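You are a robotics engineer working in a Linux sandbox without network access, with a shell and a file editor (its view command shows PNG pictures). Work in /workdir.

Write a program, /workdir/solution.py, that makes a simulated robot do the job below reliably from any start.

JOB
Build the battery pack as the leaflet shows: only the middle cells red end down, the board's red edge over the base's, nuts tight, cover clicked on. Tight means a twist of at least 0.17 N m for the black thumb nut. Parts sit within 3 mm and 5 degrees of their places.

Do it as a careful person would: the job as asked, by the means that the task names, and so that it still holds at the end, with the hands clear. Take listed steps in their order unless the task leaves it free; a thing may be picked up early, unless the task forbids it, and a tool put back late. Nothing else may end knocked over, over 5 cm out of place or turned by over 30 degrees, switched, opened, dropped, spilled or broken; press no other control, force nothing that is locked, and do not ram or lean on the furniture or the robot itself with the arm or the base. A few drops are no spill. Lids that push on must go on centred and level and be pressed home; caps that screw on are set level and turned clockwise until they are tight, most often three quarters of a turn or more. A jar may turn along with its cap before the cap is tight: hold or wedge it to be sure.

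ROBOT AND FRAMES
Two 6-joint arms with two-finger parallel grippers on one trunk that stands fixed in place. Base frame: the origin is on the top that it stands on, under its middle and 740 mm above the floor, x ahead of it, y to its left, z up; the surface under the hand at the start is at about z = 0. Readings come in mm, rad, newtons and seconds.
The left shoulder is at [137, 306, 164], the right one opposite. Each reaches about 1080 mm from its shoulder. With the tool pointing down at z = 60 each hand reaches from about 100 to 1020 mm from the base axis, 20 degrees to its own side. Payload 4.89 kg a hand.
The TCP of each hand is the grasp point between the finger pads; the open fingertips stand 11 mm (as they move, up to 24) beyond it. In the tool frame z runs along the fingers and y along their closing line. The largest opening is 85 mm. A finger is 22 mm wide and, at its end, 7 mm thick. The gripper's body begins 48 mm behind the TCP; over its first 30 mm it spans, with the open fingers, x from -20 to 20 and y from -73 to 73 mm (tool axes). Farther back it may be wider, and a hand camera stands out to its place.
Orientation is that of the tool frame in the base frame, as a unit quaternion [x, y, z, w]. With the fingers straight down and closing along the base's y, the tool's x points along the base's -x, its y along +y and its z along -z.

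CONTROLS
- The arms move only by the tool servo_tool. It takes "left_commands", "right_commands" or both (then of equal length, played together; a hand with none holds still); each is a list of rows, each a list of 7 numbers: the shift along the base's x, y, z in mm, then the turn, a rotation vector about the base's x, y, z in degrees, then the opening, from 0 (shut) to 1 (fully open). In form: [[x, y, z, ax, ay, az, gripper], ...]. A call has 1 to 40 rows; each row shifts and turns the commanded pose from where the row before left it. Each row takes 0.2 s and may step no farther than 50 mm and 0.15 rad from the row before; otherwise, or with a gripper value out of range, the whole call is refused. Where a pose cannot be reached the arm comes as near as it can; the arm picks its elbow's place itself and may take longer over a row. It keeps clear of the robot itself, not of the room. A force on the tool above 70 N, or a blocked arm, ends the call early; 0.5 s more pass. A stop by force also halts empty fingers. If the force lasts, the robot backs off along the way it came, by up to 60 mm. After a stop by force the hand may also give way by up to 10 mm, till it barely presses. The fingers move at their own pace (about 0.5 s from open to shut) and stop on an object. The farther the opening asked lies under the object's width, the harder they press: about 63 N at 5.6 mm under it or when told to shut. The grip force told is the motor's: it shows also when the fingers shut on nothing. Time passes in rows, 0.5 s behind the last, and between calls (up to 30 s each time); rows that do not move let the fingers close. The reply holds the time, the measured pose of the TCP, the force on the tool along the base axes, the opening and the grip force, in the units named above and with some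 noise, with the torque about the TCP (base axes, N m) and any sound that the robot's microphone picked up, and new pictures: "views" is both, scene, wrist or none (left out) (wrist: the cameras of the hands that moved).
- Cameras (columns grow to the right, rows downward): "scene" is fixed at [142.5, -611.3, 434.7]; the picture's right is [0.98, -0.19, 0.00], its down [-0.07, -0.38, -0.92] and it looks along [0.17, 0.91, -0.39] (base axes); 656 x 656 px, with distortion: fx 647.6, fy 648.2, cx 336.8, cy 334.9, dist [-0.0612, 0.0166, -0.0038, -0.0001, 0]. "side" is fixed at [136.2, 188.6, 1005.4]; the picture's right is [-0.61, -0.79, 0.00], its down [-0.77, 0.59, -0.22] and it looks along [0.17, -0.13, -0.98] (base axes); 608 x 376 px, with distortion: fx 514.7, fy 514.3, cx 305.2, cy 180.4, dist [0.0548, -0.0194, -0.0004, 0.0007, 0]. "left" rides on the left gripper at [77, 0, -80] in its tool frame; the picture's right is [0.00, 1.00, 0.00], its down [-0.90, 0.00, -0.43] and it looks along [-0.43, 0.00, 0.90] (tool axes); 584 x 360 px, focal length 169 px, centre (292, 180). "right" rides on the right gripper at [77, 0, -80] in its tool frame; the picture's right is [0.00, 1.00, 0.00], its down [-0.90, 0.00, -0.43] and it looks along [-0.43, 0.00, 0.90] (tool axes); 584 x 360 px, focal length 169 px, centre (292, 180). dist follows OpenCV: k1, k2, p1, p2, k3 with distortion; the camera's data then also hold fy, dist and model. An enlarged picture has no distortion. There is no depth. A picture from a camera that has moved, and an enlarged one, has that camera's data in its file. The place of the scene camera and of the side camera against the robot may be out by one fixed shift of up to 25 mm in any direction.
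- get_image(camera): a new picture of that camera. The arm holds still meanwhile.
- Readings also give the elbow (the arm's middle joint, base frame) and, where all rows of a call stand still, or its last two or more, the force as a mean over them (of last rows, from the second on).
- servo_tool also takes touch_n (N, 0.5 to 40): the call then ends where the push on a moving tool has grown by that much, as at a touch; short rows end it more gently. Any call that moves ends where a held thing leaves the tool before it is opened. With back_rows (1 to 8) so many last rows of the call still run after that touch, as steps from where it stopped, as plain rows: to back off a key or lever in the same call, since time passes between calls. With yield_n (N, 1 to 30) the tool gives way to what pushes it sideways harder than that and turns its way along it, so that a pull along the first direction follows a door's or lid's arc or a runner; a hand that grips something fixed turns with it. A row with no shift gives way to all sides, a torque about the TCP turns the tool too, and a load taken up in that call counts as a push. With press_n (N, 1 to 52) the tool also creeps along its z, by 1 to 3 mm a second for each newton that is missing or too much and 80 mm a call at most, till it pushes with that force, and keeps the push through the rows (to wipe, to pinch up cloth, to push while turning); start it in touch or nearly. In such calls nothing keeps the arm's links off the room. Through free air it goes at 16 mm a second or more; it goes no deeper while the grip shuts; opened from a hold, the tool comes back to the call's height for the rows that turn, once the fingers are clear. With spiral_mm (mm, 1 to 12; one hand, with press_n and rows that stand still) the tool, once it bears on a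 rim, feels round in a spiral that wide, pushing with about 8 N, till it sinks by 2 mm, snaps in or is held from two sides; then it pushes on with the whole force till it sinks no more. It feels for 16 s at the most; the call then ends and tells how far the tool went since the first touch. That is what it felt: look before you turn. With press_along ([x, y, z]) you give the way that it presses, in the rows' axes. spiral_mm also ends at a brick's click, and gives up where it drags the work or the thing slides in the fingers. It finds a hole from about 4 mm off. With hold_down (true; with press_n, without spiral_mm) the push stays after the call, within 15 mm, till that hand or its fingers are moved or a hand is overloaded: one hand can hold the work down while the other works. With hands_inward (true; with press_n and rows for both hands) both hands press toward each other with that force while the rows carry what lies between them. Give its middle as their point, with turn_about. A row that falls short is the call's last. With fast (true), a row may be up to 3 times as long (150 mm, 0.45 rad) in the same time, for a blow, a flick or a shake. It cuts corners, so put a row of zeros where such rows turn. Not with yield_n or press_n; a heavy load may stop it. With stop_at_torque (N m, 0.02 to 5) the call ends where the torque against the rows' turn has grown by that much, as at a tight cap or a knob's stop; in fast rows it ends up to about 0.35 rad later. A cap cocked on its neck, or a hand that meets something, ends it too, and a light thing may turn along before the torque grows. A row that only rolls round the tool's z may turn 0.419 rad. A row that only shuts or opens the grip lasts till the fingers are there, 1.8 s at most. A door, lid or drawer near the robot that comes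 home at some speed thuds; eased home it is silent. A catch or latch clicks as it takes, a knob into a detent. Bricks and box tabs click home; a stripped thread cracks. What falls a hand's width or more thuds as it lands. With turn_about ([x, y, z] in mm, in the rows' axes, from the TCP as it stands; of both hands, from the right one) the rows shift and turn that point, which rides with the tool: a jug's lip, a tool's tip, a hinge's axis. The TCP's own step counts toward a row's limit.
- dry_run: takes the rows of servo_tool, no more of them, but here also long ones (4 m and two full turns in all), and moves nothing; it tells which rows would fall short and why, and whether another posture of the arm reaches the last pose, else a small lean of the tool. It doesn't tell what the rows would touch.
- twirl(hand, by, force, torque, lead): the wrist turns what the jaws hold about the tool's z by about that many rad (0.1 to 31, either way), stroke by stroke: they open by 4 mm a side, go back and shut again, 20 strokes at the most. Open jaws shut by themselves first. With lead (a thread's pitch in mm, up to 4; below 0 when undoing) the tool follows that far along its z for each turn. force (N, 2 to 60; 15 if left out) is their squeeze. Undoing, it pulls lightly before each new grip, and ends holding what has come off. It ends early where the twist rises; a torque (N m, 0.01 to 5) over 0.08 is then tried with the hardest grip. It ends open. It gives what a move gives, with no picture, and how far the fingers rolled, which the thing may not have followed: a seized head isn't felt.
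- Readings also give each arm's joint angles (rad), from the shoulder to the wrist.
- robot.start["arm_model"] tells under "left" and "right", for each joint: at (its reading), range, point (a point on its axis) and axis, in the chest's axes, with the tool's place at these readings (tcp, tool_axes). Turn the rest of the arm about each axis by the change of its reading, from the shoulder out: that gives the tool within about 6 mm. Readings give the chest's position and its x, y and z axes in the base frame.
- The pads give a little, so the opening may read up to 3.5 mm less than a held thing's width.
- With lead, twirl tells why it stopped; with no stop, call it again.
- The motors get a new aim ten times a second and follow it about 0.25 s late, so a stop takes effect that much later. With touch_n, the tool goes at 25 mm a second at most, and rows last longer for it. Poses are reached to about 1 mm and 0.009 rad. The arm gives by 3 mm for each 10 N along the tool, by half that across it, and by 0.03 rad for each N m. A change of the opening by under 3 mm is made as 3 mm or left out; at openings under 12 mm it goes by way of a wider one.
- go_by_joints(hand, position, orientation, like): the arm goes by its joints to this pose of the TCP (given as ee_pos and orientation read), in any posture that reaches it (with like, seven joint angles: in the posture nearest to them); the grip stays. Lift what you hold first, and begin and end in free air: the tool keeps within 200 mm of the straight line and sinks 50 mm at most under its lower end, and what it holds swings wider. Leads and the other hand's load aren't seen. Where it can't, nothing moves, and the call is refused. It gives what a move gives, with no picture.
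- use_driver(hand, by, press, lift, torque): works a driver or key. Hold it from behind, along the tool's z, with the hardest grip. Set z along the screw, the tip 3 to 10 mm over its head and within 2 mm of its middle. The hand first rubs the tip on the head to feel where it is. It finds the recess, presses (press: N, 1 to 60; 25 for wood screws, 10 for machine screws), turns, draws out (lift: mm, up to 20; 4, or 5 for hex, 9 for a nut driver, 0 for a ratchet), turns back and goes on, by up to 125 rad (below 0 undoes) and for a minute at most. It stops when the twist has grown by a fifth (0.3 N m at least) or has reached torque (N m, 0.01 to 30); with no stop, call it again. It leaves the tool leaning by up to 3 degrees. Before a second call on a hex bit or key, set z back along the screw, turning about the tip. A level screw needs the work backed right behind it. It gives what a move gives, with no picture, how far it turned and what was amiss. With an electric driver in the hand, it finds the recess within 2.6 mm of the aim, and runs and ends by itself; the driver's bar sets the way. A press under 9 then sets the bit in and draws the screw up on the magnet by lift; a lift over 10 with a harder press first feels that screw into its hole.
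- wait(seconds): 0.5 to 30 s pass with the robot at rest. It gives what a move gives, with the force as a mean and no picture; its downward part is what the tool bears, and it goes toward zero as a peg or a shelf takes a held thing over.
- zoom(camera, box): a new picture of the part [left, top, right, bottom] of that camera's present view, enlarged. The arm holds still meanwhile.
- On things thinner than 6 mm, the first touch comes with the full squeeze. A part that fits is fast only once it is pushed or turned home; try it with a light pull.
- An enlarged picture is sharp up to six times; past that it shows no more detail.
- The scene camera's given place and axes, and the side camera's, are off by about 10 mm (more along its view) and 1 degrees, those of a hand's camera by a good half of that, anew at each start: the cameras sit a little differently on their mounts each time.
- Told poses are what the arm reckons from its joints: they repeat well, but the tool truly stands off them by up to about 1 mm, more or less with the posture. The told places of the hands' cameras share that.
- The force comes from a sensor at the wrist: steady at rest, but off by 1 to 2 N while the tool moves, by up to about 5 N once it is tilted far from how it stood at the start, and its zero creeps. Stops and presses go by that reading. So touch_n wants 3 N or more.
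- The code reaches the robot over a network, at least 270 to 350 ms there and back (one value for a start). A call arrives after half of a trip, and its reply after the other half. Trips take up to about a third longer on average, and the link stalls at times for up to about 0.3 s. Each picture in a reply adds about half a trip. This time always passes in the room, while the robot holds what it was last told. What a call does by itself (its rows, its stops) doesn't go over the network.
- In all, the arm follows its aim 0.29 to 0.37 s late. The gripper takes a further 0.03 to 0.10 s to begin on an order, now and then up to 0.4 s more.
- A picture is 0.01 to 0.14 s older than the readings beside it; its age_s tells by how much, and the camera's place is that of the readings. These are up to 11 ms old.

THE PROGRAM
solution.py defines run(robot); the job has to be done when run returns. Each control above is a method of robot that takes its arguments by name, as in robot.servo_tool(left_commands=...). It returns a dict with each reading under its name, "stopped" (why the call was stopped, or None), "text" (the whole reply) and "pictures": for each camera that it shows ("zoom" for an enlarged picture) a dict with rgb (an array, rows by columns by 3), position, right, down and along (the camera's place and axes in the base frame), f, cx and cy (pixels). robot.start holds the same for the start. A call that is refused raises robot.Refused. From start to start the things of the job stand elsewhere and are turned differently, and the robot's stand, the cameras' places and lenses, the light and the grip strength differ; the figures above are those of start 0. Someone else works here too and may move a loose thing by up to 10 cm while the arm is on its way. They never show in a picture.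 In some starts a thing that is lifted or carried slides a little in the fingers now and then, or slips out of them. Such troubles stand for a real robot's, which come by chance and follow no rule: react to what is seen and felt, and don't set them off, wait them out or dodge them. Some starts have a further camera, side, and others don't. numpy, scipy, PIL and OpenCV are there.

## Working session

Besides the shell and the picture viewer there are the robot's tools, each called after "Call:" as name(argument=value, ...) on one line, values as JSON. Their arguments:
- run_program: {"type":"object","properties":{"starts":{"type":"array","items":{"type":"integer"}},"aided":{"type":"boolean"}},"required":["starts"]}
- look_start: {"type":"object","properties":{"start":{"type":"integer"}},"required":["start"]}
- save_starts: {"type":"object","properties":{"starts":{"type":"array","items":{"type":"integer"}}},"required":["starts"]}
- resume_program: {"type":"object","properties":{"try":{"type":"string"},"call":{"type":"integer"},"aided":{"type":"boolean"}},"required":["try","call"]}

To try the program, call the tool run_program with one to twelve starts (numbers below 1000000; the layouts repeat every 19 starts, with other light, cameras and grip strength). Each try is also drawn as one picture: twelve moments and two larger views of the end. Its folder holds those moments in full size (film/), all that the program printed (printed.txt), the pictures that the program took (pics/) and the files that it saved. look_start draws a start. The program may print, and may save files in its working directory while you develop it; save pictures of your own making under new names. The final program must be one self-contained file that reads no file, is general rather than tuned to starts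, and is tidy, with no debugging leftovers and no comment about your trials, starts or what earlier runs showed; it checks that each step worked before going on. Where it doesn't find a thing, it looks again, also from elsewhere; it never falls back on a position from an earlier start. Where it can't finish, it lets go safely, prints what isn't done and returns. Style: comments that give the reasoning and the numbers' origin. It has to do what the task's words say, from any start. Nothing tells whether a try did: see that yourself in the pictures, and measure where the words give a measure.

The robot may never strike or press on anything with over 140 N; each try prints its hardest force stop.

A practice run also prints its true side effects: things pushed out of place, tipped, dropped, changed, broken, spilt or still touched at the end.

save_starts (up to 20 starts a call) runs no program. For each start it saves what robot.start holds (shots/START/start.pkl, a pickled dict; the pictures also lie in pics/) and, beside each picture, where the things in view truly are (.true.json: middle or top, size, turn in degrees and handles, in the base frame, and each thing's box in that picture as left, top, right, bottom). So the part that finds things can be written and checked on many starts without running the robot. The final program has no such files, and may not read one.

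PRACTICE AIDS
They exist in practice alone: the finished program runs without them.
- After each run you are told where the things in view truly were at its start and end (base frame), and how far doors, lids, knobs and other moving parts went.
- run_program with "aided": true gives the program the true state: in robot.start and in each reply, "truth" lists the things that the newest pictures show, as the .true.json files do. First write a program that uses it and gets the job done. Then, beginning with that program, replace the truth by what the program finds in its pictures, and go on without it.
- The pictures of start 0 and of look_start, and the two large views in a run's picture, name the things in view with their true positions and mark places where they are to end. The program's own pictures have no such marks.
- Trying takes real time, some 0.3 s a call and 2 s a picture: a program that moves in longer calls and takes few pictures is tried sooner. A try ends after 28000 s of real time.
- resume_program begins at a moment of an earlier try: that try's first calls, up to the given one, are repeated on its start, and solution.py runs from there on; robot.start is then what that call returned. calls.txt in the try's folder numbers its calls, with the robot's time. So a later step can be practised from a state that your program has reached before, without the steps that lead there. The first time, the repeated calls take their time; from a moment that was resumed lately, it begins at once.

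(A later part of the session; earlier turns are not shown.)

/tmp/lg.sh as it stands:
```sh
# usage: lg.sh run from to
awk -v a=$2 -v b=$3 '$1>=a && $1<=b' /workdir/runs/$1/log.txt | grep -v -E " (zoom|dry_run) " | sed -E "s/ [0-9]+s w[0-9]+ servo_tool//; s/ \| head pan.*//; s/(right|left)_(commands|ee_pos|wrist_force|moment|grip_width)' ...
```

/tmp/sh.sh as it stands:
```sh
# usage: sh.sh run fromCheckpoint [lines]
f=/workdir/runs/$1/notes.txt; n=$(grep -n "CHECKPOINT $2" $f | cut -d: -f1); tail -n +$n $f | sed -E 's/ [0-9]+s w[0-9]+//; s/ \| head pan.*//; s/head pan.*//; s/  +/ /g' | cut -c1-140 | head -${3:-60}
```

View /workdir/t.png

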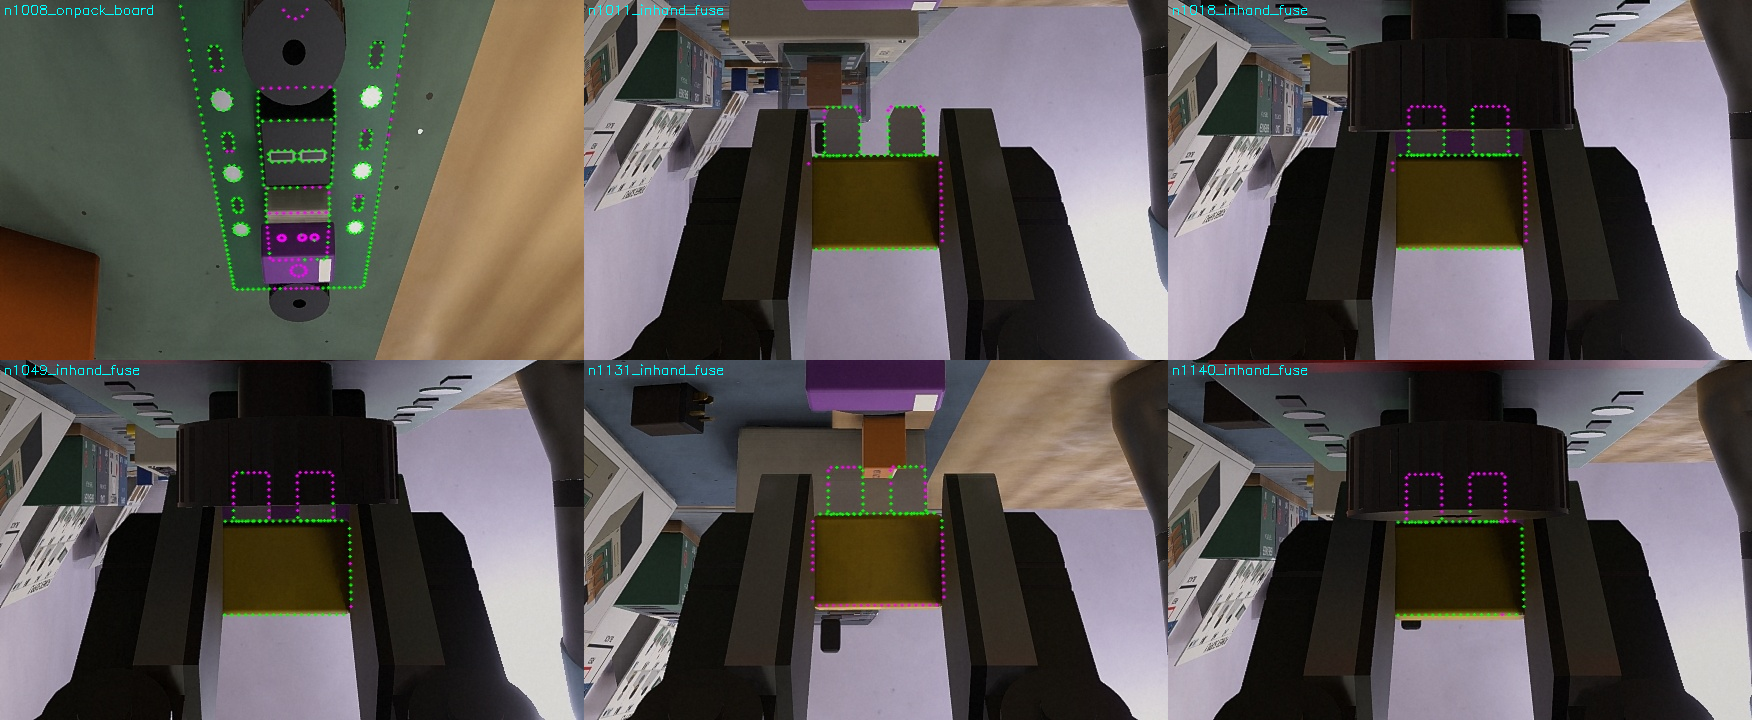

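```bash
cd /workdir && grep -E "chosen|left the tool" runs/040_start4/notes.txt | awk '{printf "%s:%s:%s ", $1,$5,$6}'; echo; for n in 764 809 842; do bash /tmp/lg.sh 040_start4 $((n-2)) $n 150; done; grep -h chosen runs/040_start[356]/notes.txt runs/039*/notes.txt | grep -c left;  bash /tmp/sh.sh 040_start6 s13 120 | grep -v -E "sight (pack|fuse)|gripped|press 28" | cut -c1-110 | head -48
```

```text
153:holder:right 190:cell:right 224:cell:right 253:cell:right 282:cell:right 318:cell:right 350:cell:right 379:spacer:right 410:spacer:right 449:holder:left 459:the:left 480:holder:left 514:board:left 545:nut:left 648:nut:left 754:module:left 764:the:left 788:module:left 794:module:left 809:the:left 830:module:left 842:the:left 868:module:left 892:module:left 908:module:right 914:module:right 971:fuse:right 995:fuse:right 1115:fuse:right 1247:fuse:right 1295:cover:right 
762 {2 rows sum [0. 0. 0. 0. 0. 0.] g17.0} => [63.4, -94.6, 28.6] | [0.1, 0.2, 5.1] | [-0.06, 0.0, -0.02] | 25.8
763 {3 rows sum [ 0. 0. 4. 0. -0. 0.] g17.0} => [63.5, -94.8, 31.6] | [0.3, 0.3, 1.0] | [-0.14, 0.03, -0.03] | 25.8
764 {6 rows sum [-0.27 0.41 51.39 -0.27 -0.11 -0.08] g17.0} => [63.2, -93.7, 83.3] | [0.8, -0.1, 1.2] | [-0.08, 0.08, -0.01] | 17.3 | stopped in row 5
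807 {6 rows sum [ 0.44 -1.32 51.29 0.28 0.14 -0.1 ] g17.0} => [61.4, -162.4, 84.3] | [0.7, 0.2, 0.0] | [-0.03, 0.07, -0.01] | 25.8
809 {37 rows sum [ 228.08 230.31 165.6 32.79 -123.51 118.44] g17.0} => [61.3, -162.3, 193.0] | [0.3, 0.1, 0.9] | [-0.08, 0.0, -0.05] | 17.3 | heard: t
840 {6 rows sum [ 0.29 -0.15 51.46 -0.44 0.07 0.27] g17.0} => [117.5, -278.8, 82.2] | [0.2, 0.8, -3.0] | [-0.28, 0.31, 0.03] | 25.8
842 {30 rows sum [ 169.97 388.52 172.02 -59.14 -100.79 -67.89] g17.0} => [117.3, -278.6, 166.8] | [0.0, 1.1, -3.5] | [-0.33, 0.35, 0.08] | 18.0 | stop
8
841 CHECKPOINT s13
847 chosen cover right 1 0 34 11.50 [0. 0. 0.] 24 6.50
849 sight cover 0.98 0.92 at [463.3 245.6 -0.7] d [ 0.21 1.37 -0.71] r [ 0.21 -0.02 0.01]
852 sight cover 0.91 0.93 at [463.1 245.2 -1.2] d [-0.19 -0.43 -0.52] r [ 0.23 -0.04 -0.04]
863 in hand cover0.93 0.93 0.94 at [219.2 249.2 53.8] d [-0.74 -0.09 0.4 ] r [ 0.16 -0.33 -0.09]
870 sight cover 0.98 0.92 at [220.1 250.3 -0.8] d [-0.28 0.87 0.24] r [ 0.27 0.24 -0.3 ]
874 chosen module right 1 90 38 6.00 [0. 0. 0.] 36 6.50
876 sight module 0.84 1.00 at [468. 146.3 7. ] d [-0.5 0.66 -0.04] r [-0.13 -0.07 0.72]
879 sight module 0.94 1.00 at [468.1 146.2 6.9] d [ 0.04 -0.13 -0.02] r [ 0.09 -0.03 -0.6 ]
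887 in hand module0.91 0.91 1.00 at [383.5 244.4 61.4] d [0.14 0.34 0.41] r [ 0.04 -2.47 0.15]
894 sight module 0.87 1.00 at [383.7 242.7 6.9] d [ 0.1 -0.35 -0.33] r [ 0.22 -0.2 0.1 ]
907 chosen module left 1 45 46 11.10 [0. 0. 0.] 36 6.50
909 sight module 0.71 1.00 at [383.5 242.5 7. ] d [-0.17 -0.12 0.05] r [0.04 0.24 0.04]
912 sight module 0.87 1.00 at [383.5 242.2 7. ] d [-0.09 -0.36 0.01] r [ 0.14 -0.09 0.03]
920 in hand module0.77 0.88 0.95 at [393. 172.7 54.6] d [-4.66 -0.52 6.07] r [ 0.06 3.03 -0.17]
927 sight module 0.85 1.00 at [395.3 174.1 7. ] d [0.39 0.27 7.21] r [-0.22 0.09 0.36]
934 chosen module left 0 35 46 3.60 [0. 0. 0.] 36 5.70
936 sight module 0.84 1.00 at [395.3 173.9 7. ] d [ 0.03 -0.15 0.01] r [ 0.04 -0.08 -0.09]
937 TROUBLE the left arm did not get through: stopped in row 4 (left hand): the arm was blocked; the commanded
946 chosen module left 0 35 46 3.60 [0. 0. 0.] 36 5.70
948 sight module 0.83 1.00 at [395.5 174. 7. ] d [ 0.17 0.14 -0.02] r [ 0.11 0.09 -0.01]
953 sight module 0.91 1.00 at [395.2 174.3 6.9] d [-0.3 0.29 -0.03] r [0.05 0.1 0.05]
961 on pack board 0.89 0.81 at [226.6 54.4 79.2] d [ 0.13 -0.04 -0. ] r [-0.01 -0.32 0.02]
964 in hand module0.83 0.95 1.00 at [211.5 53.5 118.2] d [ 2.29 -0.3 4.75] r [ 0.11 11.04 -0.15]
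970 in hand module0.79 0.92 0.95 at [210.6 54.2 94.1] d [-0.69 0.26 0.95] r [-0.27 -0.76 0.33]
970 plug 0 4.55 2.90 1.97 [-2.4 -0.8 1.2]
973 on pack module 0.42 0.90 at [211.9 54.2 91.7] d [ 0.06 -0.28 -0.52] r [-0.38 -1.22 -1.33]
973 TROUBLE the module is not on the pack
990 found module 0.00 0.00 at [256.8 3.7 7. ] d [ 48.44 -50.7 -0. ] r [ 0. -0. -3.96]
990 TROUBLE the module is out of reach as it seems to lie
1110 found module 0.00 0.00 at [150.5 80.8 7. ] d [-106.3 77.15 0. ] r [ 0. -0. -176.59]
1115 chosen module right 1 90 46 4.30 [0. 0. 0.] 36 6.50
1117 sight module 0.50 0.00 at [156.1 72.3 7. ] d [ 5.58 -8.58 -0. ] r [ 0.05 0. -14.04]
1117 TROUBLE the module is not where it was
1134 found module 0.00 0.00 at [262. -2.1 7. ] d [111.49 -83. 0. ] r [ 1.32 180. -0. ]
1134 TROUBLE the module is out of reach as it seems to lie
1258 found module 0.00 0.00 at [250.1 -10.8 7. ] d [-11.9 -8.7 0. ] r [ 0. 0. -4.34]
1258 TROUBLE the module is out of reach as it seems to lie
```

```bash
cd /workdir
bash /tmp/lg.sh 040_start6 934 939 200; bash /tmp/lg.sh 040_start6 947 952 130; grep -B7 -A3 "no way to the pack" runs/040_start6/notes.txt | sed -E 's/ [0-9]+s w[0-9]+//' | cut -c1-100; grep -E "^93[4-7] " runs/040_start6/calls.txt | cut -c1-200; cat src/d_zhand.py | sed -n 11,48p
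```

```text
935 {6 rows sum [ 4.95 -2.45 -3.5 6.37 11.33 0.51] g46.0} => [416.5, 162.1, 79.9] | [0.2, 0.8, 0.7] | [-0.13, 0.0, 0.01] | 45.6
937 {5 rows sum [ 0.03 -0.35 -30.31 0.01 0.04 -0.39] g46.0} => [416.1, 162.2, 67.7] | [1.2, 0.6, 0.8] | [-0.1, 0.09, 0.06] | 45.6 | the left wrist leant on something, up to 31 N | stops so far: 1 | st
938 {3 rows sum [ 0. 0. 3. 0. -0. -0.] g46.0, touch_n: 15} => [416.1, 161.8, 71.0] | [0.8, 0.8, 0.2] | [-0.08, 0.1, 0.04] | 45.6 | stops so far: 1
939 {16 rows sum [ 0. 0. 70. 0. -0. -0.] g46.0, touch_n: 15} => [416.2, 161.8, 140.7] | [0.9, 0.3, -0.3] | [-0.02, 0.16, -0.02] | 45.6 | stops so far: 1
947 {6 rows sum [ 0.33 -0.05 -60.37 0.05 -0.02 -0.02] g46.0} => [416.8, 161.9, 80.2] | [0.5, 0.2, 1.7] | [-0.12, -0.07, -0.01] | 4
949 {5 rows sum [ -0.07 -0.05 -30.74 0.16 0.07 -0.03] g46.0} => [417.7, 161.4, 50.1] | [0.4, 0.9, 1.3] | [-0.15, -0.05, 0.04] | 45
950 {3 rows sum [-0.97 0.45 -2.64 0.15 0.23 -0.14] g46.0} => [416.0, 162.2, 47.4] | [0.3, 1.5, 0.3] | [-0.14, 0.05, 0.1] | 45.6 | 
951 {3 rows sum [ 0.73 -0.35 -1.94 -0.32 0.04 0.09] g46.0} => [416.6, 162.2, 45.4] | [0.4, 0.6, 0.7] | [-0.1, 0.01, 0.01] | 45.6 |
952 {3 rows sum [ 0. 0. -5.94 -0. -0. -0. ] g46.0} => [416.9, 161.8, 39.3] | [0.6, 0.9, 0.8] | [-0.14, 0.03, 0.05] | 45.6 | the le
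213 CHECKPOINT stock
250 CHECKPOINT s00
254 chosen holder right 0 0 78 11.50 [0. 0. 0.] 68 5.80
256 sight holder 0.99 1.00 at [248.6 302.8  -0.4] d [ 0.13  0.48 -0.4 ] r [ 0.1  -0.04 -0.03]
259 sight holder 1.00 0.99 at [248.6 302.6  -0.4] d [-0.   -0.19  0.03] r [-0.06 -0.07 -0.01]
262 gripped holder 58.00 0.00 at [-0.   0.2 23.1] d [-0.04  0.16 -0.29] r [-0.11 -0.09 -0.08]
268 sight base 0.93 0.99 at [225.5  55.    0. ] d [0.33 0.44 0.01] r [-0.11 -0.29 -0.05]
268 TROUBLE no way to the pack
276 in hand holder0.94 0.94 0.98 at [200.4 270.1  55.3] d [-0.07  0.1   0.34] r [-0.14 -0.01 -0.01]
284 sight holder 0.98 0.99 at [200.2 270.7  -0.4] d [-0.32  0.11  0.12] r [-0.04 -0.03  0.02]
288 chosen holder right 0 0 78 11.50 [0. 0. 0.] 68 5.80
934 1644.8 s dry_run
935 1647.2 s servo_tool
936 1647.6 s zoom
937 1650.4 s servo_tool
def link(a, b, half_width, half_thickness):
    """A box between two (y, z) points of the tool frame."""
    a, b = np.r_[0, a], np.r_[0, b]
    along = unit(b - a)
    return Solid(frame(X, np.cross(along, X), along, (a + b) / 2),
                 [half_width, half_thickness, norm(b - a) / 2 + half_thickness])


def finger_solids(opening):
    """The pads, their backing and the links, in the tool frame."""
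    tip, inner, solids = fingertip(opening), opening / 2, []
    for s in (-1, 1):
        solids += [block((-11, 11), (s * inner, s * (inner + 7)), (tip - 38, tip)),
                   block((-8, 8), (s * (inner + 7), s * (inner + 13.5)), (tip - 38, tip - 6.5)),
                   link((s * (inner + 8), tip - 45), (s * (inner + 26), tip - 51), 14, 7),
                   link((s * (inner + 26), tip - 51), (s * (56 + opening / 8), tip - 88 - opening / 7), 14, 8),
                   link((s * (inner + 8), tip - 45), (s * 13, -78), 19, 6.5)]
    return solids


def open_pads():
    """The edges of the fully open pads that the hand's own camera sees, in the tool frame:
    22 mm wide, 37.4 long and 6.7 thick, of which 1.6 are rubber, with corners rounded by 5."""
    shape, facing = Shape(1), unit(X - Z)
    for s in (-1, 1):
        for x, y in ((10.9, 44.07), (10.9, 49.2), (-10.9, 42.5)):
            shape.line((x, s * y, -25.4), (x, s * y, 6), facing)
        shape.line((-6, s * 42.5, 11), (6, s * 42.5, 11), facing)
        shape.line((-10, s * 42.5, -26.4), (10, s * 42.5, -26.4), facing)
        shape.line((10.9, s * 44, -26.4), (10.9, s * 48.5, -26.4), facing)
    return shape


PALM = block((-20, 20), (-40, 40), (-105, -48))
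HAND_BODY = [PALM, rod(39, (-200, -98)), block((-57, -28), (-19, 19), (-117, -70)),
             block((66, 103), (-14, 14), (-112, -74)), block((35, 75), (-6, 6), (-124, -92))]
```

```bash
cd /workdir && wc -l src/*.py && cat /tmp/ed.py && cat src/j_job.py
```

```text
   103 src/a_core.py
   192 src/b_arm.py
    99 src/c_pic.py
   194 src/d_shape.py
    48 src/d_zhand.py
   223 src/e_fit.py
   198 src/f_parts.py
   258 src/g_find.py
   218 src/h_plan.py
   275 src/i_work.py
   108 src/i_zplan.py
    98 src/i_zzwrench.py
   368 src/j_job.py
    25 src/k_run.py
  2407 total
def sub(f,a,b,n=1):
    f='/workdir/src/'+f; s=open(f).read(); assert s.count(a)>=1,(f,a); open(f,'w').write(s.replace(a,b) if n==0 else s.replace(a,b,n))
def cut(f,a,b,new=''):
    f='/workdir/src/'+f; s=open(f).read(); i=s.index(a); j=s.index(b,i) if b else len(s); open(f,'w').write(s[:i]+new+s[j:])
# ---------------------------------------------------------------------------------------
# The job
# ---------------------------------------------------------------------------------------

class Step:
    """A part of the leaflet: its pose in the pack, how far over that it first engages, and
    the earlier step whose part has the holes for it."""

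    def __init__(self, kind, place, entry, host=None):
        self.kind, self.place, self.entry, self.host = kind, place, entry, host
        # How far short it may stop and count as down; a nut's thread takes it the last 5 mm.
        self.slack = 6.5 if kind is NUT else 2
        # From how far short it is well enough guided to be let go of and pressed home.
        self.tight = 0 if kind is NUT else entry - 1.2 if kind in PLUGS else min(entry - 3, 15)


def on_studs(kind, x, z):
    return Step(kind, shift(x, 0, z), STUD_TOP - z)


SOCKET_TOP = 92
LOWER_HOLDER, TOP_BOARD = on_studs(HOLDER, 0, 14), on_studs(BOARD, 0, 79)
# The leaflet's order. The two middle cells, at x = 0, go in upside down.
STEPS = [LOWER_HOLDER,
         *(Step(CELL, shift(x, y, 14) if x else shift(x, y, 79) @ turn(Y * pi), 18, LOWER_HOLDER)
           for x, y in CELL_PLACES),
         *(on_studs(SPACER, x, 32) for x in STUDS),
         on_studs(HOLDER, 0, 61),
         TOP_BOARD,
         *(on_studs(NUT, x, 80.6) for x in STUDS),
         Step(MODULE, shift(-16, 0, SOCKET_TOP), PIN_LENGTH, TOP_BOARD),
         Step(FUSE, shift(16, 0, SOCKET_TOP), PIN_LENGTH, TOP_BOARD),
         Step(COVER, shift(z=6), 100)]
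FIRM_PUSH = 50      # push fits take up to 45 N, and the sensor may be off by a few


def pack_kind(steps):
    """What the pack looks like after some steps."""
    return stacked(tuple(steps)) if steps else BASE


@lru_cache(None)
def stacked(steps):
    shape = Shape().add(BASE.shape, np.eye(4))
    for step in steps:
        shape.add(step.kind.shape, step.place)
    spots, normals = shape.spots.transpose(1, 0, 2)
    shows = np.ones(len(spots), bool)
    for solid in shape.solids:
        shows &= ~solid.hides(spots + normals, spots + 1000 * (normals + 1.5 * Z))
    shape.spots, shape.colours = shape.spots[shows], shape.colours[shows]
    broad = [step.kind for step in steps if step.kind in (HOLDER, BOARD, COVER)]
    return Kind("pack", shape, [BASE, *broad][-1].paints, [UPRIGHT], [], 1)


class Builder(Worker):

    def __init__(self, robot):
        super().__init__(robot)
        self.pack, self.done = None, []      # done: the steps whose parts are on the pack
        self.tight = []                      # those whose nuts are tight

    def loose(self, kind):
        return [part for part in self.bench.parts if part.kind is kind and part is not self.pack]

    def take_stock(self):
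        """Finds all parts, and what else stands on the bench."""
        for arm in self.arms:
            note("calibrated", arm.side, calibrate(arm))

        def complete(pictures, caution=0.0):
            for kind, count in NEEDED.items():
                if len(self.loose(kind)) < count:
                    self.bench.parts += find(pictures, kind, count - len(self.loose(kind)), self.bench.parts, caution)
            note("have", len(self.bench.parts))
            return len(self.bench.parts) == sum(NEEDED.values())
        first = self.survey()
        if not complete(first):
            second = self.survey(*ELSEWHERE)
            if not complete(second):
                complete(first + second, -0.25)
        self.bench.set_relief(relief(first, self.bench.parts))
        if not self.loose(BASE):
            raise GiveUp("the base is nowhere to be seen")
        self.pack, = self.loose(BASE)

    def make_room(self, parts, goal, play):
        """Begins to set a loose part aside that keeps the hand from some parts or their goal."""
        def gap(other):
            points = [goal[:3, 3], *(part.middle for part in parts)]
            return min(norm(other.middle - point) for point in points) - other.kind.radius
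        for other in sorted(self.bench.parts, key=gap):
            if other is not self.pack and other not in parts and gap(other) < 130:
                rest = self.bench.with_parts([part for part in self.bench.parts if part is not other])
                without = Planner(self, rest, parts, goal, play)
                if any(without.leads_on(part, part, stops) for stops in (0, 1) for part in parts):
                    return Planner(self, self.bench, [other], None, play).begin()
        return None

    def fetch(self, parts, goal, clear):
        """Takes one of some like parts in a grasp that fits a goal; gives the stance there."""
        for _ in range(8):
            for play in (2.5, 0):      # a tight squeeze is the last resort
                transfer = Planner(self, self.bench, parts, goal, play).begin(clear) or self.make_room(parts, goal, play)
                if transfer:
                    break
            else:
                raise self.lose(parts[0], "is out of reach as it seems to lie")
            part, pick, put, last = transfer
            if self.pick_up(part, pick):
                if last:
                    return put
                self.set_down(put)
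        raise Trouble(f"no firm hold on the {parts[0].kind.name}")

    def set_aside(self):
        """Frees the hand of what it holds, at an open place."""
        part, planner = self.held, Planner(self, self.bench, [self.held], None)
        for place in planner.stopovers(part):
            for put in planner.stances(part, place, self.grasp, False):
                if planner.stands(self.arm, part, put) and self.travel(put.above(HOVER)):
                    return self.set_down(put)
        raise GiveUp(f"there is no place to set the {part.kind.name} down")

    def cramped(self, step, pose):
        """Whether the hands would lack room for a step, with the base at a pose."""
        number, parts = STEPS.index(step), self.loose(step.kind)
        later = {other.kind for other in STEPS[number:]} - {step.kind}
        bench = self.bench.with_parts([Part(pack_kind(STEPS[:number]), pose), *(p for kind in later for p in self.loose(kind))])
        planner, part = Planner(self, bench, parts, pose @ step.place), parts[0]
        # The keyed module can be taken only by the side that is up. A nut needs room to turn.
        grasps = [grasp for grasp in planner.grasps if grasp.firm and (step.kind is not MODULE or (part.pose @ grasp.T)[2, 2] < -0.3)]
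        fitting = (put for arm in self.by_readiness() for grasp in grasps
                   for put in planner.stances(part, None, grasp, False) if planner.stands(arm, part, put))
        return next(itertools.islice(fitting, 15 if step.kind is NUT else 0, None), None) is None

    def place_base(self):
        """Shifts the base if it stands too near the trunk or otherwise awkwardly, keeping
        within the 5 cm and 30 degrees by which things may be displaced."""
        here = self.pack.pose
        outward = unit(here[:3, 3] * [1, 1, 0])
        # It may creep by a few millimetres while it is worked on.
        snags = [step for step in STEPS if self.loose(step.kind) and self.cramped(step, shift(*-4 * outward) @ here)]
        for way, twist in itertools.product((0, 45, -45, 90, -90) if snags else (), (0, 22, -22)):
            there = shift(*apply(turn(Z * radians(way)), 40 * outward)) @ here @ turn(Z * radians(twist))
            if self.bench.room(apply(there, BASE.skin), [self.pack]) > 8:
                if not any(self.cramped(step, shift(*-4 * outward) @ there) for step in snags + STEPS if self.loose(step.kind)):
                    note("base to", way, twist, [STEPS.index(s) for s in snags])
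                    return self.set_down(self.fetch([self.pack], there, HOVER))

    def view_pack(self, step, put):
        """Carries the part over its seat, and on the way looks at the pack."""
        place = inv(self.pack.pose) @ put.pose
        clear = max(step.entry, self.pack.skin[:, 2].max() - apply(put.pose, step.kind.skin)[:, 2].min()) + 20
        over = put.above(clear)
        if step.kind in (HOLDER, BOARD, COVER):      # these would hide the pack
            views = [over @ shift(x=-125 if step.kind is COVER else -95), over @ shift(y=120), over @ shift(y=-120)]
        else:                                        # a leaning hand has its camera low
            views = [raised(over, 110), over] if put.grasp.lean else [over, raised(over, 60)]
        if not any(self.travel(view) and self.sight(self.pack) for view in views):
            raise self.lose(self.pack, "is not where it was")
        put.pose = self.pack.pose @ place
        if step.host:      # it has up to a millimetre of play on the studs
            host = self.pack.pose @ step.host.place
            seen, share, _ = self.sight_on_pack(step.host, [0.7, 0.7, 0.4], [0.2, 0.2, 0.7])
            if share > 0.6:
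                put.pose = seen @ inv(host) @ put.pose
        if not self.travel(put.above(clear)):
            raise Trouble("no way to the pack")
        self.sight_in_hand()
        distance, angle = apart(self.in_hand, inv(self.grasp.T))
        if distance > 12 or angle > 0.2:
            raise Trouble(f"the {step.kind.name} has slid too far in the fingers")
        if step.kind in (SPACER, NUT):      # what is seen of the pack has play round the studs
            stud = shift(*put.pose[:2, 3], STUD_TOP)
            picture = zoom_on(self.arm, apply(stud, STUD.skin))
            seen, share = close_fit(picture, STUD, scanned(picture, STUD, stud, self.held.solids),
                                    [1, 1, 0.01], [0.01] * 3, 0.5, self.held.solids)
            note("stud", "", share, 0.0, stud, seen, picture, STUD)
            if share > 0.6 and apart(seen, stud)[0] < 2.5:
                put.pose = seen @ inv(stud) @ put.pose

    def sight_on_pack(self, step, shifts, degrees):
        """Fits one of the pack's parts by itself to the last picture of the pack. Gives its
        pose, and the shares of its edges and of its paint that are seen."""
        others = Part(pack_kind([other for other in self.done if other is not step]), self.pack.pose).solids
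        T, share = close_fit(self.picture, step.kind, self.pack.pose @ step.place, shifts, degrees, 1.5, others)
        paint = paint_seen(self.picture, step.kind.shape, T, others)
        note("on pack", step.kind.name, share, paint, self.pack.pose @ step.place, T, self.picture, step.kind)
        return T, share, paint

    def insert(self, step, put):
        """Lowers the held part by feel; gives how far it stays short of its place."""
        arm = self.arm
        home = put.pose @ inv(self.in_hand)

        def short():
            self.check_hold()
            return arm.pose[2, 3] - home[2, 3]
        arm.settle(raised(home, step.entry + 3))
        note("settled", step.kind.name, 0, 0, raised(home, step.entry + 3), arm.pose)
        for _ in range(3):
            # Slowly while it enters and as it comes home, faster in between.
            legs = [(height, pace) for height, pace in ((step.entry - 4, 0.8), (3, 3)) if 3 <= height < short() - 1]
            for height, pace in legs if step.entry > 12 else []:
                if not arm.feel((height - short()) * Z, 4 + pace, pace):
                    break
            else:
                arm.feel((-4 - short()) * Z, 5, 0.8)
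            note("down", short(), arm.force)
            before = short()
            if before > step.slack:
                arm.press(15, 3, spiral_mm=3)
                note("spiral", short(), arm.force)
            if not step.slack < short() < before - 1:
                break
        return short()

    def plug_in(self, step, put):
        """Starts the held plug in its socket; gives how far it stays short of its place.

        A socket grips the pins from its mouth on, so only a firm push tells whether they have
        found it, and feeling round would drag the pack along. The pads bear about 30 N. The
        pictures are least sure along the line of sight, so it tries to either side that way."""
        arm = self.arm
        for aside in (0, 0.8, -0.8, 1.6, -1.6):
            arm.settle(raised(put.pose @ shift(x=aside) @ inv(self.in_hand), step.entry + 3))
            arm.feel(-9 * Z, 5, 0.8)
            touch = arm.pose[2, 3]
            arm.press(28, 8)
            self.check_hold()
            self.sight_in_hand()      # it may have slid in the pads rather than gone in
            short = self.held.pose[2, 3] - put.pose[2, 3]
            note("plug", aside, touch - (put.pose @ inv(self.in_hand))[2, 3], touch - arm.pose[2, 3], short, arm.force)
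            if short < step.tight - 2 or short < step.tight and arm.pose[2, 3] < touch - 1:
                return short
        return np.inf

    def place(self, step):
        """Fetches a step's part and lets go of it in its seat; gives how far short it was felt to be."""
        if not self.loose(step.kind):
            raise GiveUp(f"a {step.kind.name} is nowhere to be seen")
        put = self.fetch(self.loose(step.kind), self.pack.pose @ step.place, step.entry + 20)
        arm, part = self.arm, self.held
        arm.clicked = False
        for _ in range(2):
            self.view_pack(step, put)
            short = self.plug_in(step, put) if step.kind in PLUGS else self.insert(step, put)
            if short <= max(step.slack, step.tight):
                break
            arm.feel(max(5, step.entry + 10 - short) * Z, 10)
        else:
            raise Trouble(f"the {step.kind.name} does not go in")
        if step.kind is COVER:
            arm.press(FIRM_PUSH, 10)
        self.bench.parts.remove(part)
        self.count_done([*self.done, step])
        if step.kind is NUT:      # the fingers stay round it
            self.held = None
        else:
            self.let_go(put.opening)
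        return short

    def count_done(self, steps):
        self.done, self.pack.kind = steps, pack_kind(steps)

    def go_over(self, point, yaws, what):
        """Brings the hand, fingers down, to 35 mm over a point of the pack."""
        poses = sorted((pointing_down(point, yaw) for yaw in yaws), key=lambda T: angle_between(T, self.arm.pose))
        if not any(self.travel(raised(T, 35)) for T in poses):
            raise Trouble(f"no way to the {what}")

    def check_seat(self, step):
        """Looks whether a step's part is on the pack; gives how far it stands over its place."""
        here, spot, seen = self.arm.pose, (self.pack.pose @ step.place)[:3, 3] * [1, 1, 0], False
        for view in (here, *(pointing_down(spot + SEARCH_HEIGHT * Z, yaw) for yaw in (0, pi / 2, -pi / 2))):
            if (view is here or self.travel(view)) and self.sight(self.pack):
                T, share, paint = self.sight_on_pack(step, [0.5, 0.5, 4], [1, 1, 1.5])
                if share > 0.45 and paint > 0.3:
                    return T[2, 3] - (self.pack.pose @ step.place)[2, 3]
                seen = True
        whole = self.done
        self.count_done(whole[:-1])
        if not seen and not self.sight(self.pack):      # with the part or without, it isn't here
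            self.count_done(whole)
            raise self.lose(self.pack, "is not where it was")
        self.bench.parts.append(Part(step.kind, step.kind.rested(self.pack.pose @ step.place)))
        raise self.lose(self.bench.parts[-1], "is not on the pack")

    def tighten(self, step):
        """Screws a nut down with the fingers, which may still be round it."""
        arm, seat = self.arm, self.pack.pose @ step.place
        level = np.r_[seat[:2, 3], SOCKET_TOP + 2 + fingertip(24)]
        if norm(arm.pose[:3, 3] - level) > 10:
            arm.opening = NUT_OPENING
            self.go_over(level, np.arange(4) * pi / 2, "nut")
            arm.settle(placed(arm.pose, level + 15 * Z))
            if not arm.feel(-15 * Z, 5, 2):
                raise Trouble("the fingers met something by the nut")
        wrench = Wrench(arm, np.r_[arm.pose[:2, 3], level[2]])
        try:
            ends = wrench.roll_range(lambda hand: self.bench.room(hand, [self.pack]) > 5)
            wrench.run_down(*ends)
            wrench.make_tight(*ends, seat)
            self.tight.append(step)
        finally:
            arm.relax()
            arm.grip(NUT_OPENING)
        arm.follow([raised(arm.pose, HOVER)], 10)

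    def press_home(self, step):
        """Presses a part home with the fingertips; gives how far it then stands over its place."""
        arm, seat = self.arm, self.pack.pose @ step.place
        arm.opening = 7 if step.kind is SPACER else 0      # round the stud
        tips = np.r_[seat[:2, 3], apply(seat, step.kind.skin)[:, 2].max() + fingertip(arm.opening)]
        # The fingertips lie along a plug, and between the rows of cells on a holder.
        along = yaw_of(self.pack.pose) + (pi / 2 if step.kind in PLUGS else 0)
        self.go_over(tips, (along, along + pi), step.kind.name)
        arm.settle(raised(placed(arm.pose, tips), step.tight + 2), 0.6)
        arm.feel((tips[2] - 3 - arm.pose[2, 3]) * Z, 5, 0.8)
        note("on top", arm.pose[2, 3] - tips[2])
        short = arm.press(FIRM_PUSH, 8) - tips[2]
        note("pressed", short)
        arm.follow([raised(arm.pose, HOVER)], 10)
        return short

    def attempt(self, step):
        short = np.inf
        if step not in self.done:
            short = self.place(step)
        elif step.kind is NUT:
            self.check_seat(step)
        if step.kind is NUT:
            if step not in self.tight:
                self.tighten(step)
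            if self.check_seat(step) > 3:
                self.tight.remove(step)
                raise Trouble("the nut is tight but not down")
        elif step.kind in (*PLUGS, COVER):      # these snap home
            self.check_seat(step)
            short = self.press_home(step)
            self.check_seat(step)
            if not self.arm.clicked and (step.kind is COVER or short > 0):
                raise Trouble(f"the {step.kind.name} does not snap home")
        elif max(short, self.check_seat(step)) > 2:
            if self.press_home(step) > 2:
                raise Trouble(f"the {step.kind.name} does not go home")
            self.check_seat(step)

    def recover(self):
        """After a trouble: gets the hand up and empty, and finds what was lost."""
        self.back_off()
        if self.held:
            self.set_aside()
        self.search()

    def persist(self, action, *arguments):
        """Does something, and after a trouble looks again and does it anew."""
        for tries in range(6):
            try:
                if tries:
                    self.recover()
                return action(*arguments)
            except Trouble as trouble:
                note("TROUBLE", trouble)
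                print(f"Trouble: {trouble}.")
        raise GiveUp("too many troubles in a row")
```

```bash
cd /workdir && cat src/a_core.py src/b_arm.py src/k_run.py
```

```text
"""Builds the battery pack of the leaflet with two arms and their hand cameras.

All lengths are in mm, angles in rad unless they go through radians(), forces in N.
A pose is a 4 x 4 matrix. Sizes of parts and of the gripper were measured in enlarged
pictures from several sides.
"""
import itertools
from copy import copy
from functools import cached_property, lru_cache
from math import acos, atan2, ceil, cos, pi, radians, sin

import cv2
import numpy as np
from numpy.linalg import inv, norm
from scipy import ndimage
from scipy.sparse.csgraph import connected_components
from scipy.spatial import KDTree
from scipy.spatial.transform import Rotation

X, Y, Z = np.eye(3)


class Trouble(Exception):
    """A step did not go as planned; the caller looks again and retries."""


class GiveUp(Exception):
    """A step can't be done, and trying again would not help."""


# ---------------------------------------------------------------------------------------
# Poses
# ---------------------------------------------------------------------------------------

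def shift(x=0.0, y=0.0, z=0.0):
    T = np.eye(4)
    T[:3, 3] = x, y, z
    return T


def turn(rotvec):
    T = np.eye(4)
    T[:3, :3] = cv2.Rodrigues(np.array(rotvec, float))[0]
    return T


def frame(x_axis, y_axis, z_axis, origin):
    T = np.eye(4)
    T[:3] = np.column_stack([x_axis, y_axis, z_axis, origin])
    return T


def small_move(v):
    """The pose change for six numbers: a shift, then a rotation vector."""
    return shift(*v[:3]) @ turn(v[3:])


def rotvec_of(T):
    return Rotation.from_matrix(T[:3, :3]).as_rotvec()


def apply(T, points):
    """Many points moved by one pose, or one point by many."""
    return np.asarray(points) @ np.swapaxes(T[..., :3, :3], -1, -2) + T[..., :3, 3]


def placed(T, point):
    """T's orientation at another point."""
    return shift(*(np.asarray(point) - T[:3, 3])) @ T


def raised(T, height):
    return shift(z=height) @ T


def unit(v):
    return v / np.maximum(norm(v, axis=-1, keepdims=True), 1e-9)


def swing(a, b):
    """The shortest rotation that takes direction a to direction b."""
    axis = np.cross(a, b)
    return turn(unit(axis) * atan2(norm(axis), np.dot(a, b)))


def yaw_of(T):
    return atan2(T[1, 0], T[0, 0])


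def angle_between(A, B):
    return acos(min(1.0, max(-1.0, ((A[:3, :3] * B[:3, :3]).sum() - 1) / 2)))


def apart(A, B):
    """Distance and angle between two poses."""
    return norm(A[:3, 3] - B[:3, 3]), angle_between(A, B)


def pointing_down(point, yaw=0.0):
    """Tool pose with the fingers down; at yaw 0 the camera is on the robot's side."""
    return shift(*point) @ turn(Z * yaw) @ turn(Y * pi)


# ---------------------------------------------------------------------------------------
# Arms
# ---------------------------------------------------------------------------------------

JOINTS = [0, 1, 3, 4, 5, 6]      # the third of the seven readings is no real joint
FULL_OPENING = 85.0
ROW_MM, ROW_RAD = 42.0, 0.13     # a little under the 50 mm and 0.15 rad that a row may step


def between(A, B, share, roll):
    """A pose on the straight way from A to B that rolls by `roll` about the tool's z."""
    lean = rotvec_of(swing(A[:3, 2], B[:3, 2]))
    point = A[:3, 3] + share * (B[:3, 3] - A[:3, 3])
    return placed(turn(lean * share) @ A @ turn(Z * roll * share), point)


def roll_between(A, B):
    return yaw_of(inv(swing(A[:3, 2], B[:3, 2]) @ A) @ B)


class Arm:
    """One arm: its kinematics, its last readings and its plain moves."""

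    def __init__(self, robot, side):
        self.robot, self.side = robot, side
        self.sign = 1 if side == "left" else -1
        start = robot.start
        model = start["arm_model"][side]
        chest = frame(*start["chest axes"], start["chest position"])
        self.q_model = np.array(model["at"])[JOINTS]
        self.limits = np.array(model["range"])[JOINTS]
        self.points = apply(chest, np.array(model["point"])[JOINTS])
        self.axes = unit(np.array(model["axis"])[JOINTS] @ chest[:3, :3].T)
        self.tool_model = chest @ frame(*model["tool_axes"], model["tcp"])
        self.clicked = False                 # whether a catch was heard since this was reset
        self.read(start)
        self.opening = FULL_OPENING          # the commanded opening
        self.told_mount = inv(self.pose) @ told_pose(start["pictures"][side])
        self.focal = start["pictures"][side]["f"]
        self.camera_error = np.eye(4)        # true camera pose in the told camera's frame
        self.cast = 0                        # the camera's colour cast
        self.refused = []                    # poses to which the robot would not let it go

    def read(self, reply):
        side = self.side
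        rotation = Rotation.from_quat(reply[side + "_orientation"]).as_matrix()
        self.pose = frame(*rotation.T, reply[side + "_ee_pos"])
        self.q = np.array(reply[side + "_joint angles"])[JOINTS]
        self.width = reply[side + "_grip_width"]
        self.force = np.array(reply[side + "_wrist_force"])
        self.moment = np.array(reply[side + "_moment"])
        self.stopped, self.text = reply["stopped"], reply["text"]
        heard = self.text.partition("heard:")[2].partition("\n")[0]
        self.clicked |= "snap" in heard or "click" in heard

    @property
    def roll(self):
        """The wrist's angle, counted about the tool's z on either arm."""
        return self.q[5] * np.sign(self.axes[5] @ self.tool_model[:3, 2])

    def forward(self, q):
        """Tool pose, joint points and joint axes at the joint angles q."""
        T, points, axes = np.eye(4), [], []
        for point, axis, angle in zip(self.points, self.axes, q - self.q_model):
            points.append(apply(T, point))
            axes.append(T[:3, :3] @ axis)
            step = turn(axis * angle)
            step[:3, 3] = point - step[:3, :3] @ point
            T = T @ step
        return T @ self.tool_model, np.array(points), np.array(axes)

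    def inverse(self, T, q):
        """Joint angles for T in the posture of the nearby angles q, or None."""
        for _ in range(12):
            now, points, axes = self.forward(q)
            miss = T[:3, 3] - now[:3, 3]
            twist = cv2.Rodrigues(T[:3, :3] @ now[:3, :3].T)[0].ravel()
            if norm(miss) < 1 and norm(twist) < 0.005:
                margin = np.minimum(q - self.limits[:, 0], self.limits[:, 1] - q)
                # Near a straight elbow or wrist the joints would race.
                bent = q[2] > 0.3 and abs(sin(q[4])) > 0.25
                return q if margin.min() > 0.05 and bent else None
            jacobian = np.vstack([np.cross(axes, now[:3, 3] - points).T, axes.T])
            step = np.linalg.lstsq(jacobian, np.r_[miss, twist], rcond=None)[0]
            q = q + step * min(1.0, 0.5 / np.abs(step).max())
        return None

    def line(self, A, q, B):
        """Poses and joint angles along the straight way from A to B, or None.

        The wrist cannot go round and round, so the roll may have to go the long way."""
        short = roll_between(A, B)
        lean = norm(rotvec_of(swing(A[:3, 2], B[:3, 2])))
        for roll in sorted((short, short - 2 * pi, short + 2 * pi), key=abs):
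            count = max(1, ceil(apart(A, B)[0] / 80), ceil((abs(roll) + lean) / 0.5))
            way, angles = [], q
            for i in range(1, count + 1):
                T = between(A, B, i / count, roll)
                angles = self.inverse(T, angles)
                if angles is None:
                    break
                way.append((T, angles))
            else:
                return way
        return None

    def rows(self, poses, row_mm, row_rad):
        """Rows for servo_tool that lead from the measured pose through the poses."""
        rows, last = [], self.pose
        for T in poses:
            move, rotvec = T[:3, 3] - last[:3, 3], rotvec_of(T @ inv(last))
            count = max(1, ceil(norm(move) / row_mm), ceil(norm(rotvec) / row_rad))
            row = [*(move / count), *np.degrees(rotvec / count), self.opening / FULL_OPENING]
            rows += [[float(v) for v in row]] * count
            last = T
        return rows

    def still(self, count):
        return [[0.0] * 6 + [self.opening / FULL_OPENING]] * count

    def send(self, rows, **options):
        """Plays the rows; tells whether nothing stopped them."""
        for first in range(0, len(rows), 40):
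            commands = {self.side + "_commands": rows[first:first + 40]}
            self.read(self.robot.servo_tool(**commands, views="none", **options))
            if self.stopped:
                return False
        return True

    def follow(self, poses, row_mm=ROW_MM):
        """Goes through the poses in free air."""
        self.send(self.rows(poses, row_mm, ROW_RAD) + self.still(2))      # the arm lags by 1/3 s
        distance, angle = apart(self.pose, poses[-1])
        if self.stopped or distance > 8 or angle > 0.06:
            raise Trouble(f"the {self.side} arm did not get through: {self.stopped or 'it fell short'}")

    def feel(self, move, force, row_mm=4.0):
        """Shifts the tool till the push has grown by the force; tells whether it got all the way.

        It is one call, since each call measures the growth from its own start."""
        count = int(np.clip(ceil(norm(move) / row_mm), 1, 38))
        rows = self.rows([shift(*move) @ self.pose], norm(move) / count + 1e-6, 1)
        return self.send(rows + self.still(2), touch_n=force)

    def settle(self, T, within=0.3):
        """Comes down to T. Each move to the side lands some 0.3 mm off at random, whereas a
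        plain descent keeps its line, so the hand corrects only till it has had a good landing."""
        self.follow([raised(T, 10)], 15)
        for height in (8, 6, 4, 2, 6, 4, 2):
            if norm(T[:2, 3] - self.pose[:2, 3]) < within and apart(T, self.pose)[1] < 0.02 * within:
                break
            self.follow([raised(T, height)])
            within *= 1.1
        self.follow([raised(self.pose, T[2, 3] - self.pose[2, 3])])

    def rolls(self, angle, row_rad=0.41):
        """Rows that only roll about the tool's z, which may be 0.419 rad long."""
        count = max(1, ceil(abs(angle) / row_rad))
        return self.rows([self.pose @ turn(Z * angle / count)], 1, 1) * count

    def push(self, force, rows, **options):
        """Plays rows while it presses straight down; the push stays."""
        return self.send(rows, press_n=force, press_along=[0, 0, -1], **options)

    def relax(self):
        """Takes a push off. The arm gives by 0.4 mm a newton, and would lunge when it lets go."""
        self.send(self.rows([raised(self.pose, max(0, 0.4 * self.force[2] - 0.3))], 4, 1) + self.still(2))

    def press(self, force, rows, **options):
        """Presses straight down for a while; gives the height that it got down to."""
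        self.push(force, self.still(rows), **options)
        note("press", force, self.text)
        height = self.pose[2, 3]
        self.relax()
        return height

    def grip(self, opening):
        self.opening = float(np.clip(opening, 0, FULL_OPENING))
        self.send(self.still(1))

    def clear_of_robot(self, poses):
        """Asks the robot whether this way keeps clear of its own body and other arm."""
        try:
            reply = self.robot.dry_run(**{self.side + "_commands": self.rows(poses, 1e4, 1.5)})
        except self.robot.Refused:
            return False
        return "fall short" not in reply["text"]

    def was_refused(self, T):
        return any(norm(T[:3, 3] - other[:3, 3]) < 15 and angle_between(T, other) < 0.15 for other in self.refused)


    def withdraw(self):
        """Ends with the hand empty, open and well above the bench."""
        try:
            self.back_off()
            if self.held:
                self.set_aside()
            self.glide(self.arm, raised(self.arm.pose, max(0, SURVEY_HEIGHT - self.arm.pose[2, 3])))
            self.arm.grip(FULL_OPENING)
        except (Trouble, GiveUp, self.robot.Refused) as reason:
            print(f"The hand could not be cleared: {reason}.")


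def run(robot):
    builder, to_do = Builder(robot), list(STEPS)
    try:
        builder.persist(builder.take_stock)
        builder.persist(builder.place_base)
        while to_do:
            builder.persist(builder.attempt, to_do[0])
            to_do.pop(0)
        print("The pack is built.")
    except (GiveUp, robot.Refused) as reason:
        print(f"Stopped: {reason}. Not done: {', '.join(step.kind.name for step in to_do)}.")
    finally:
        builder.withdraw()
```

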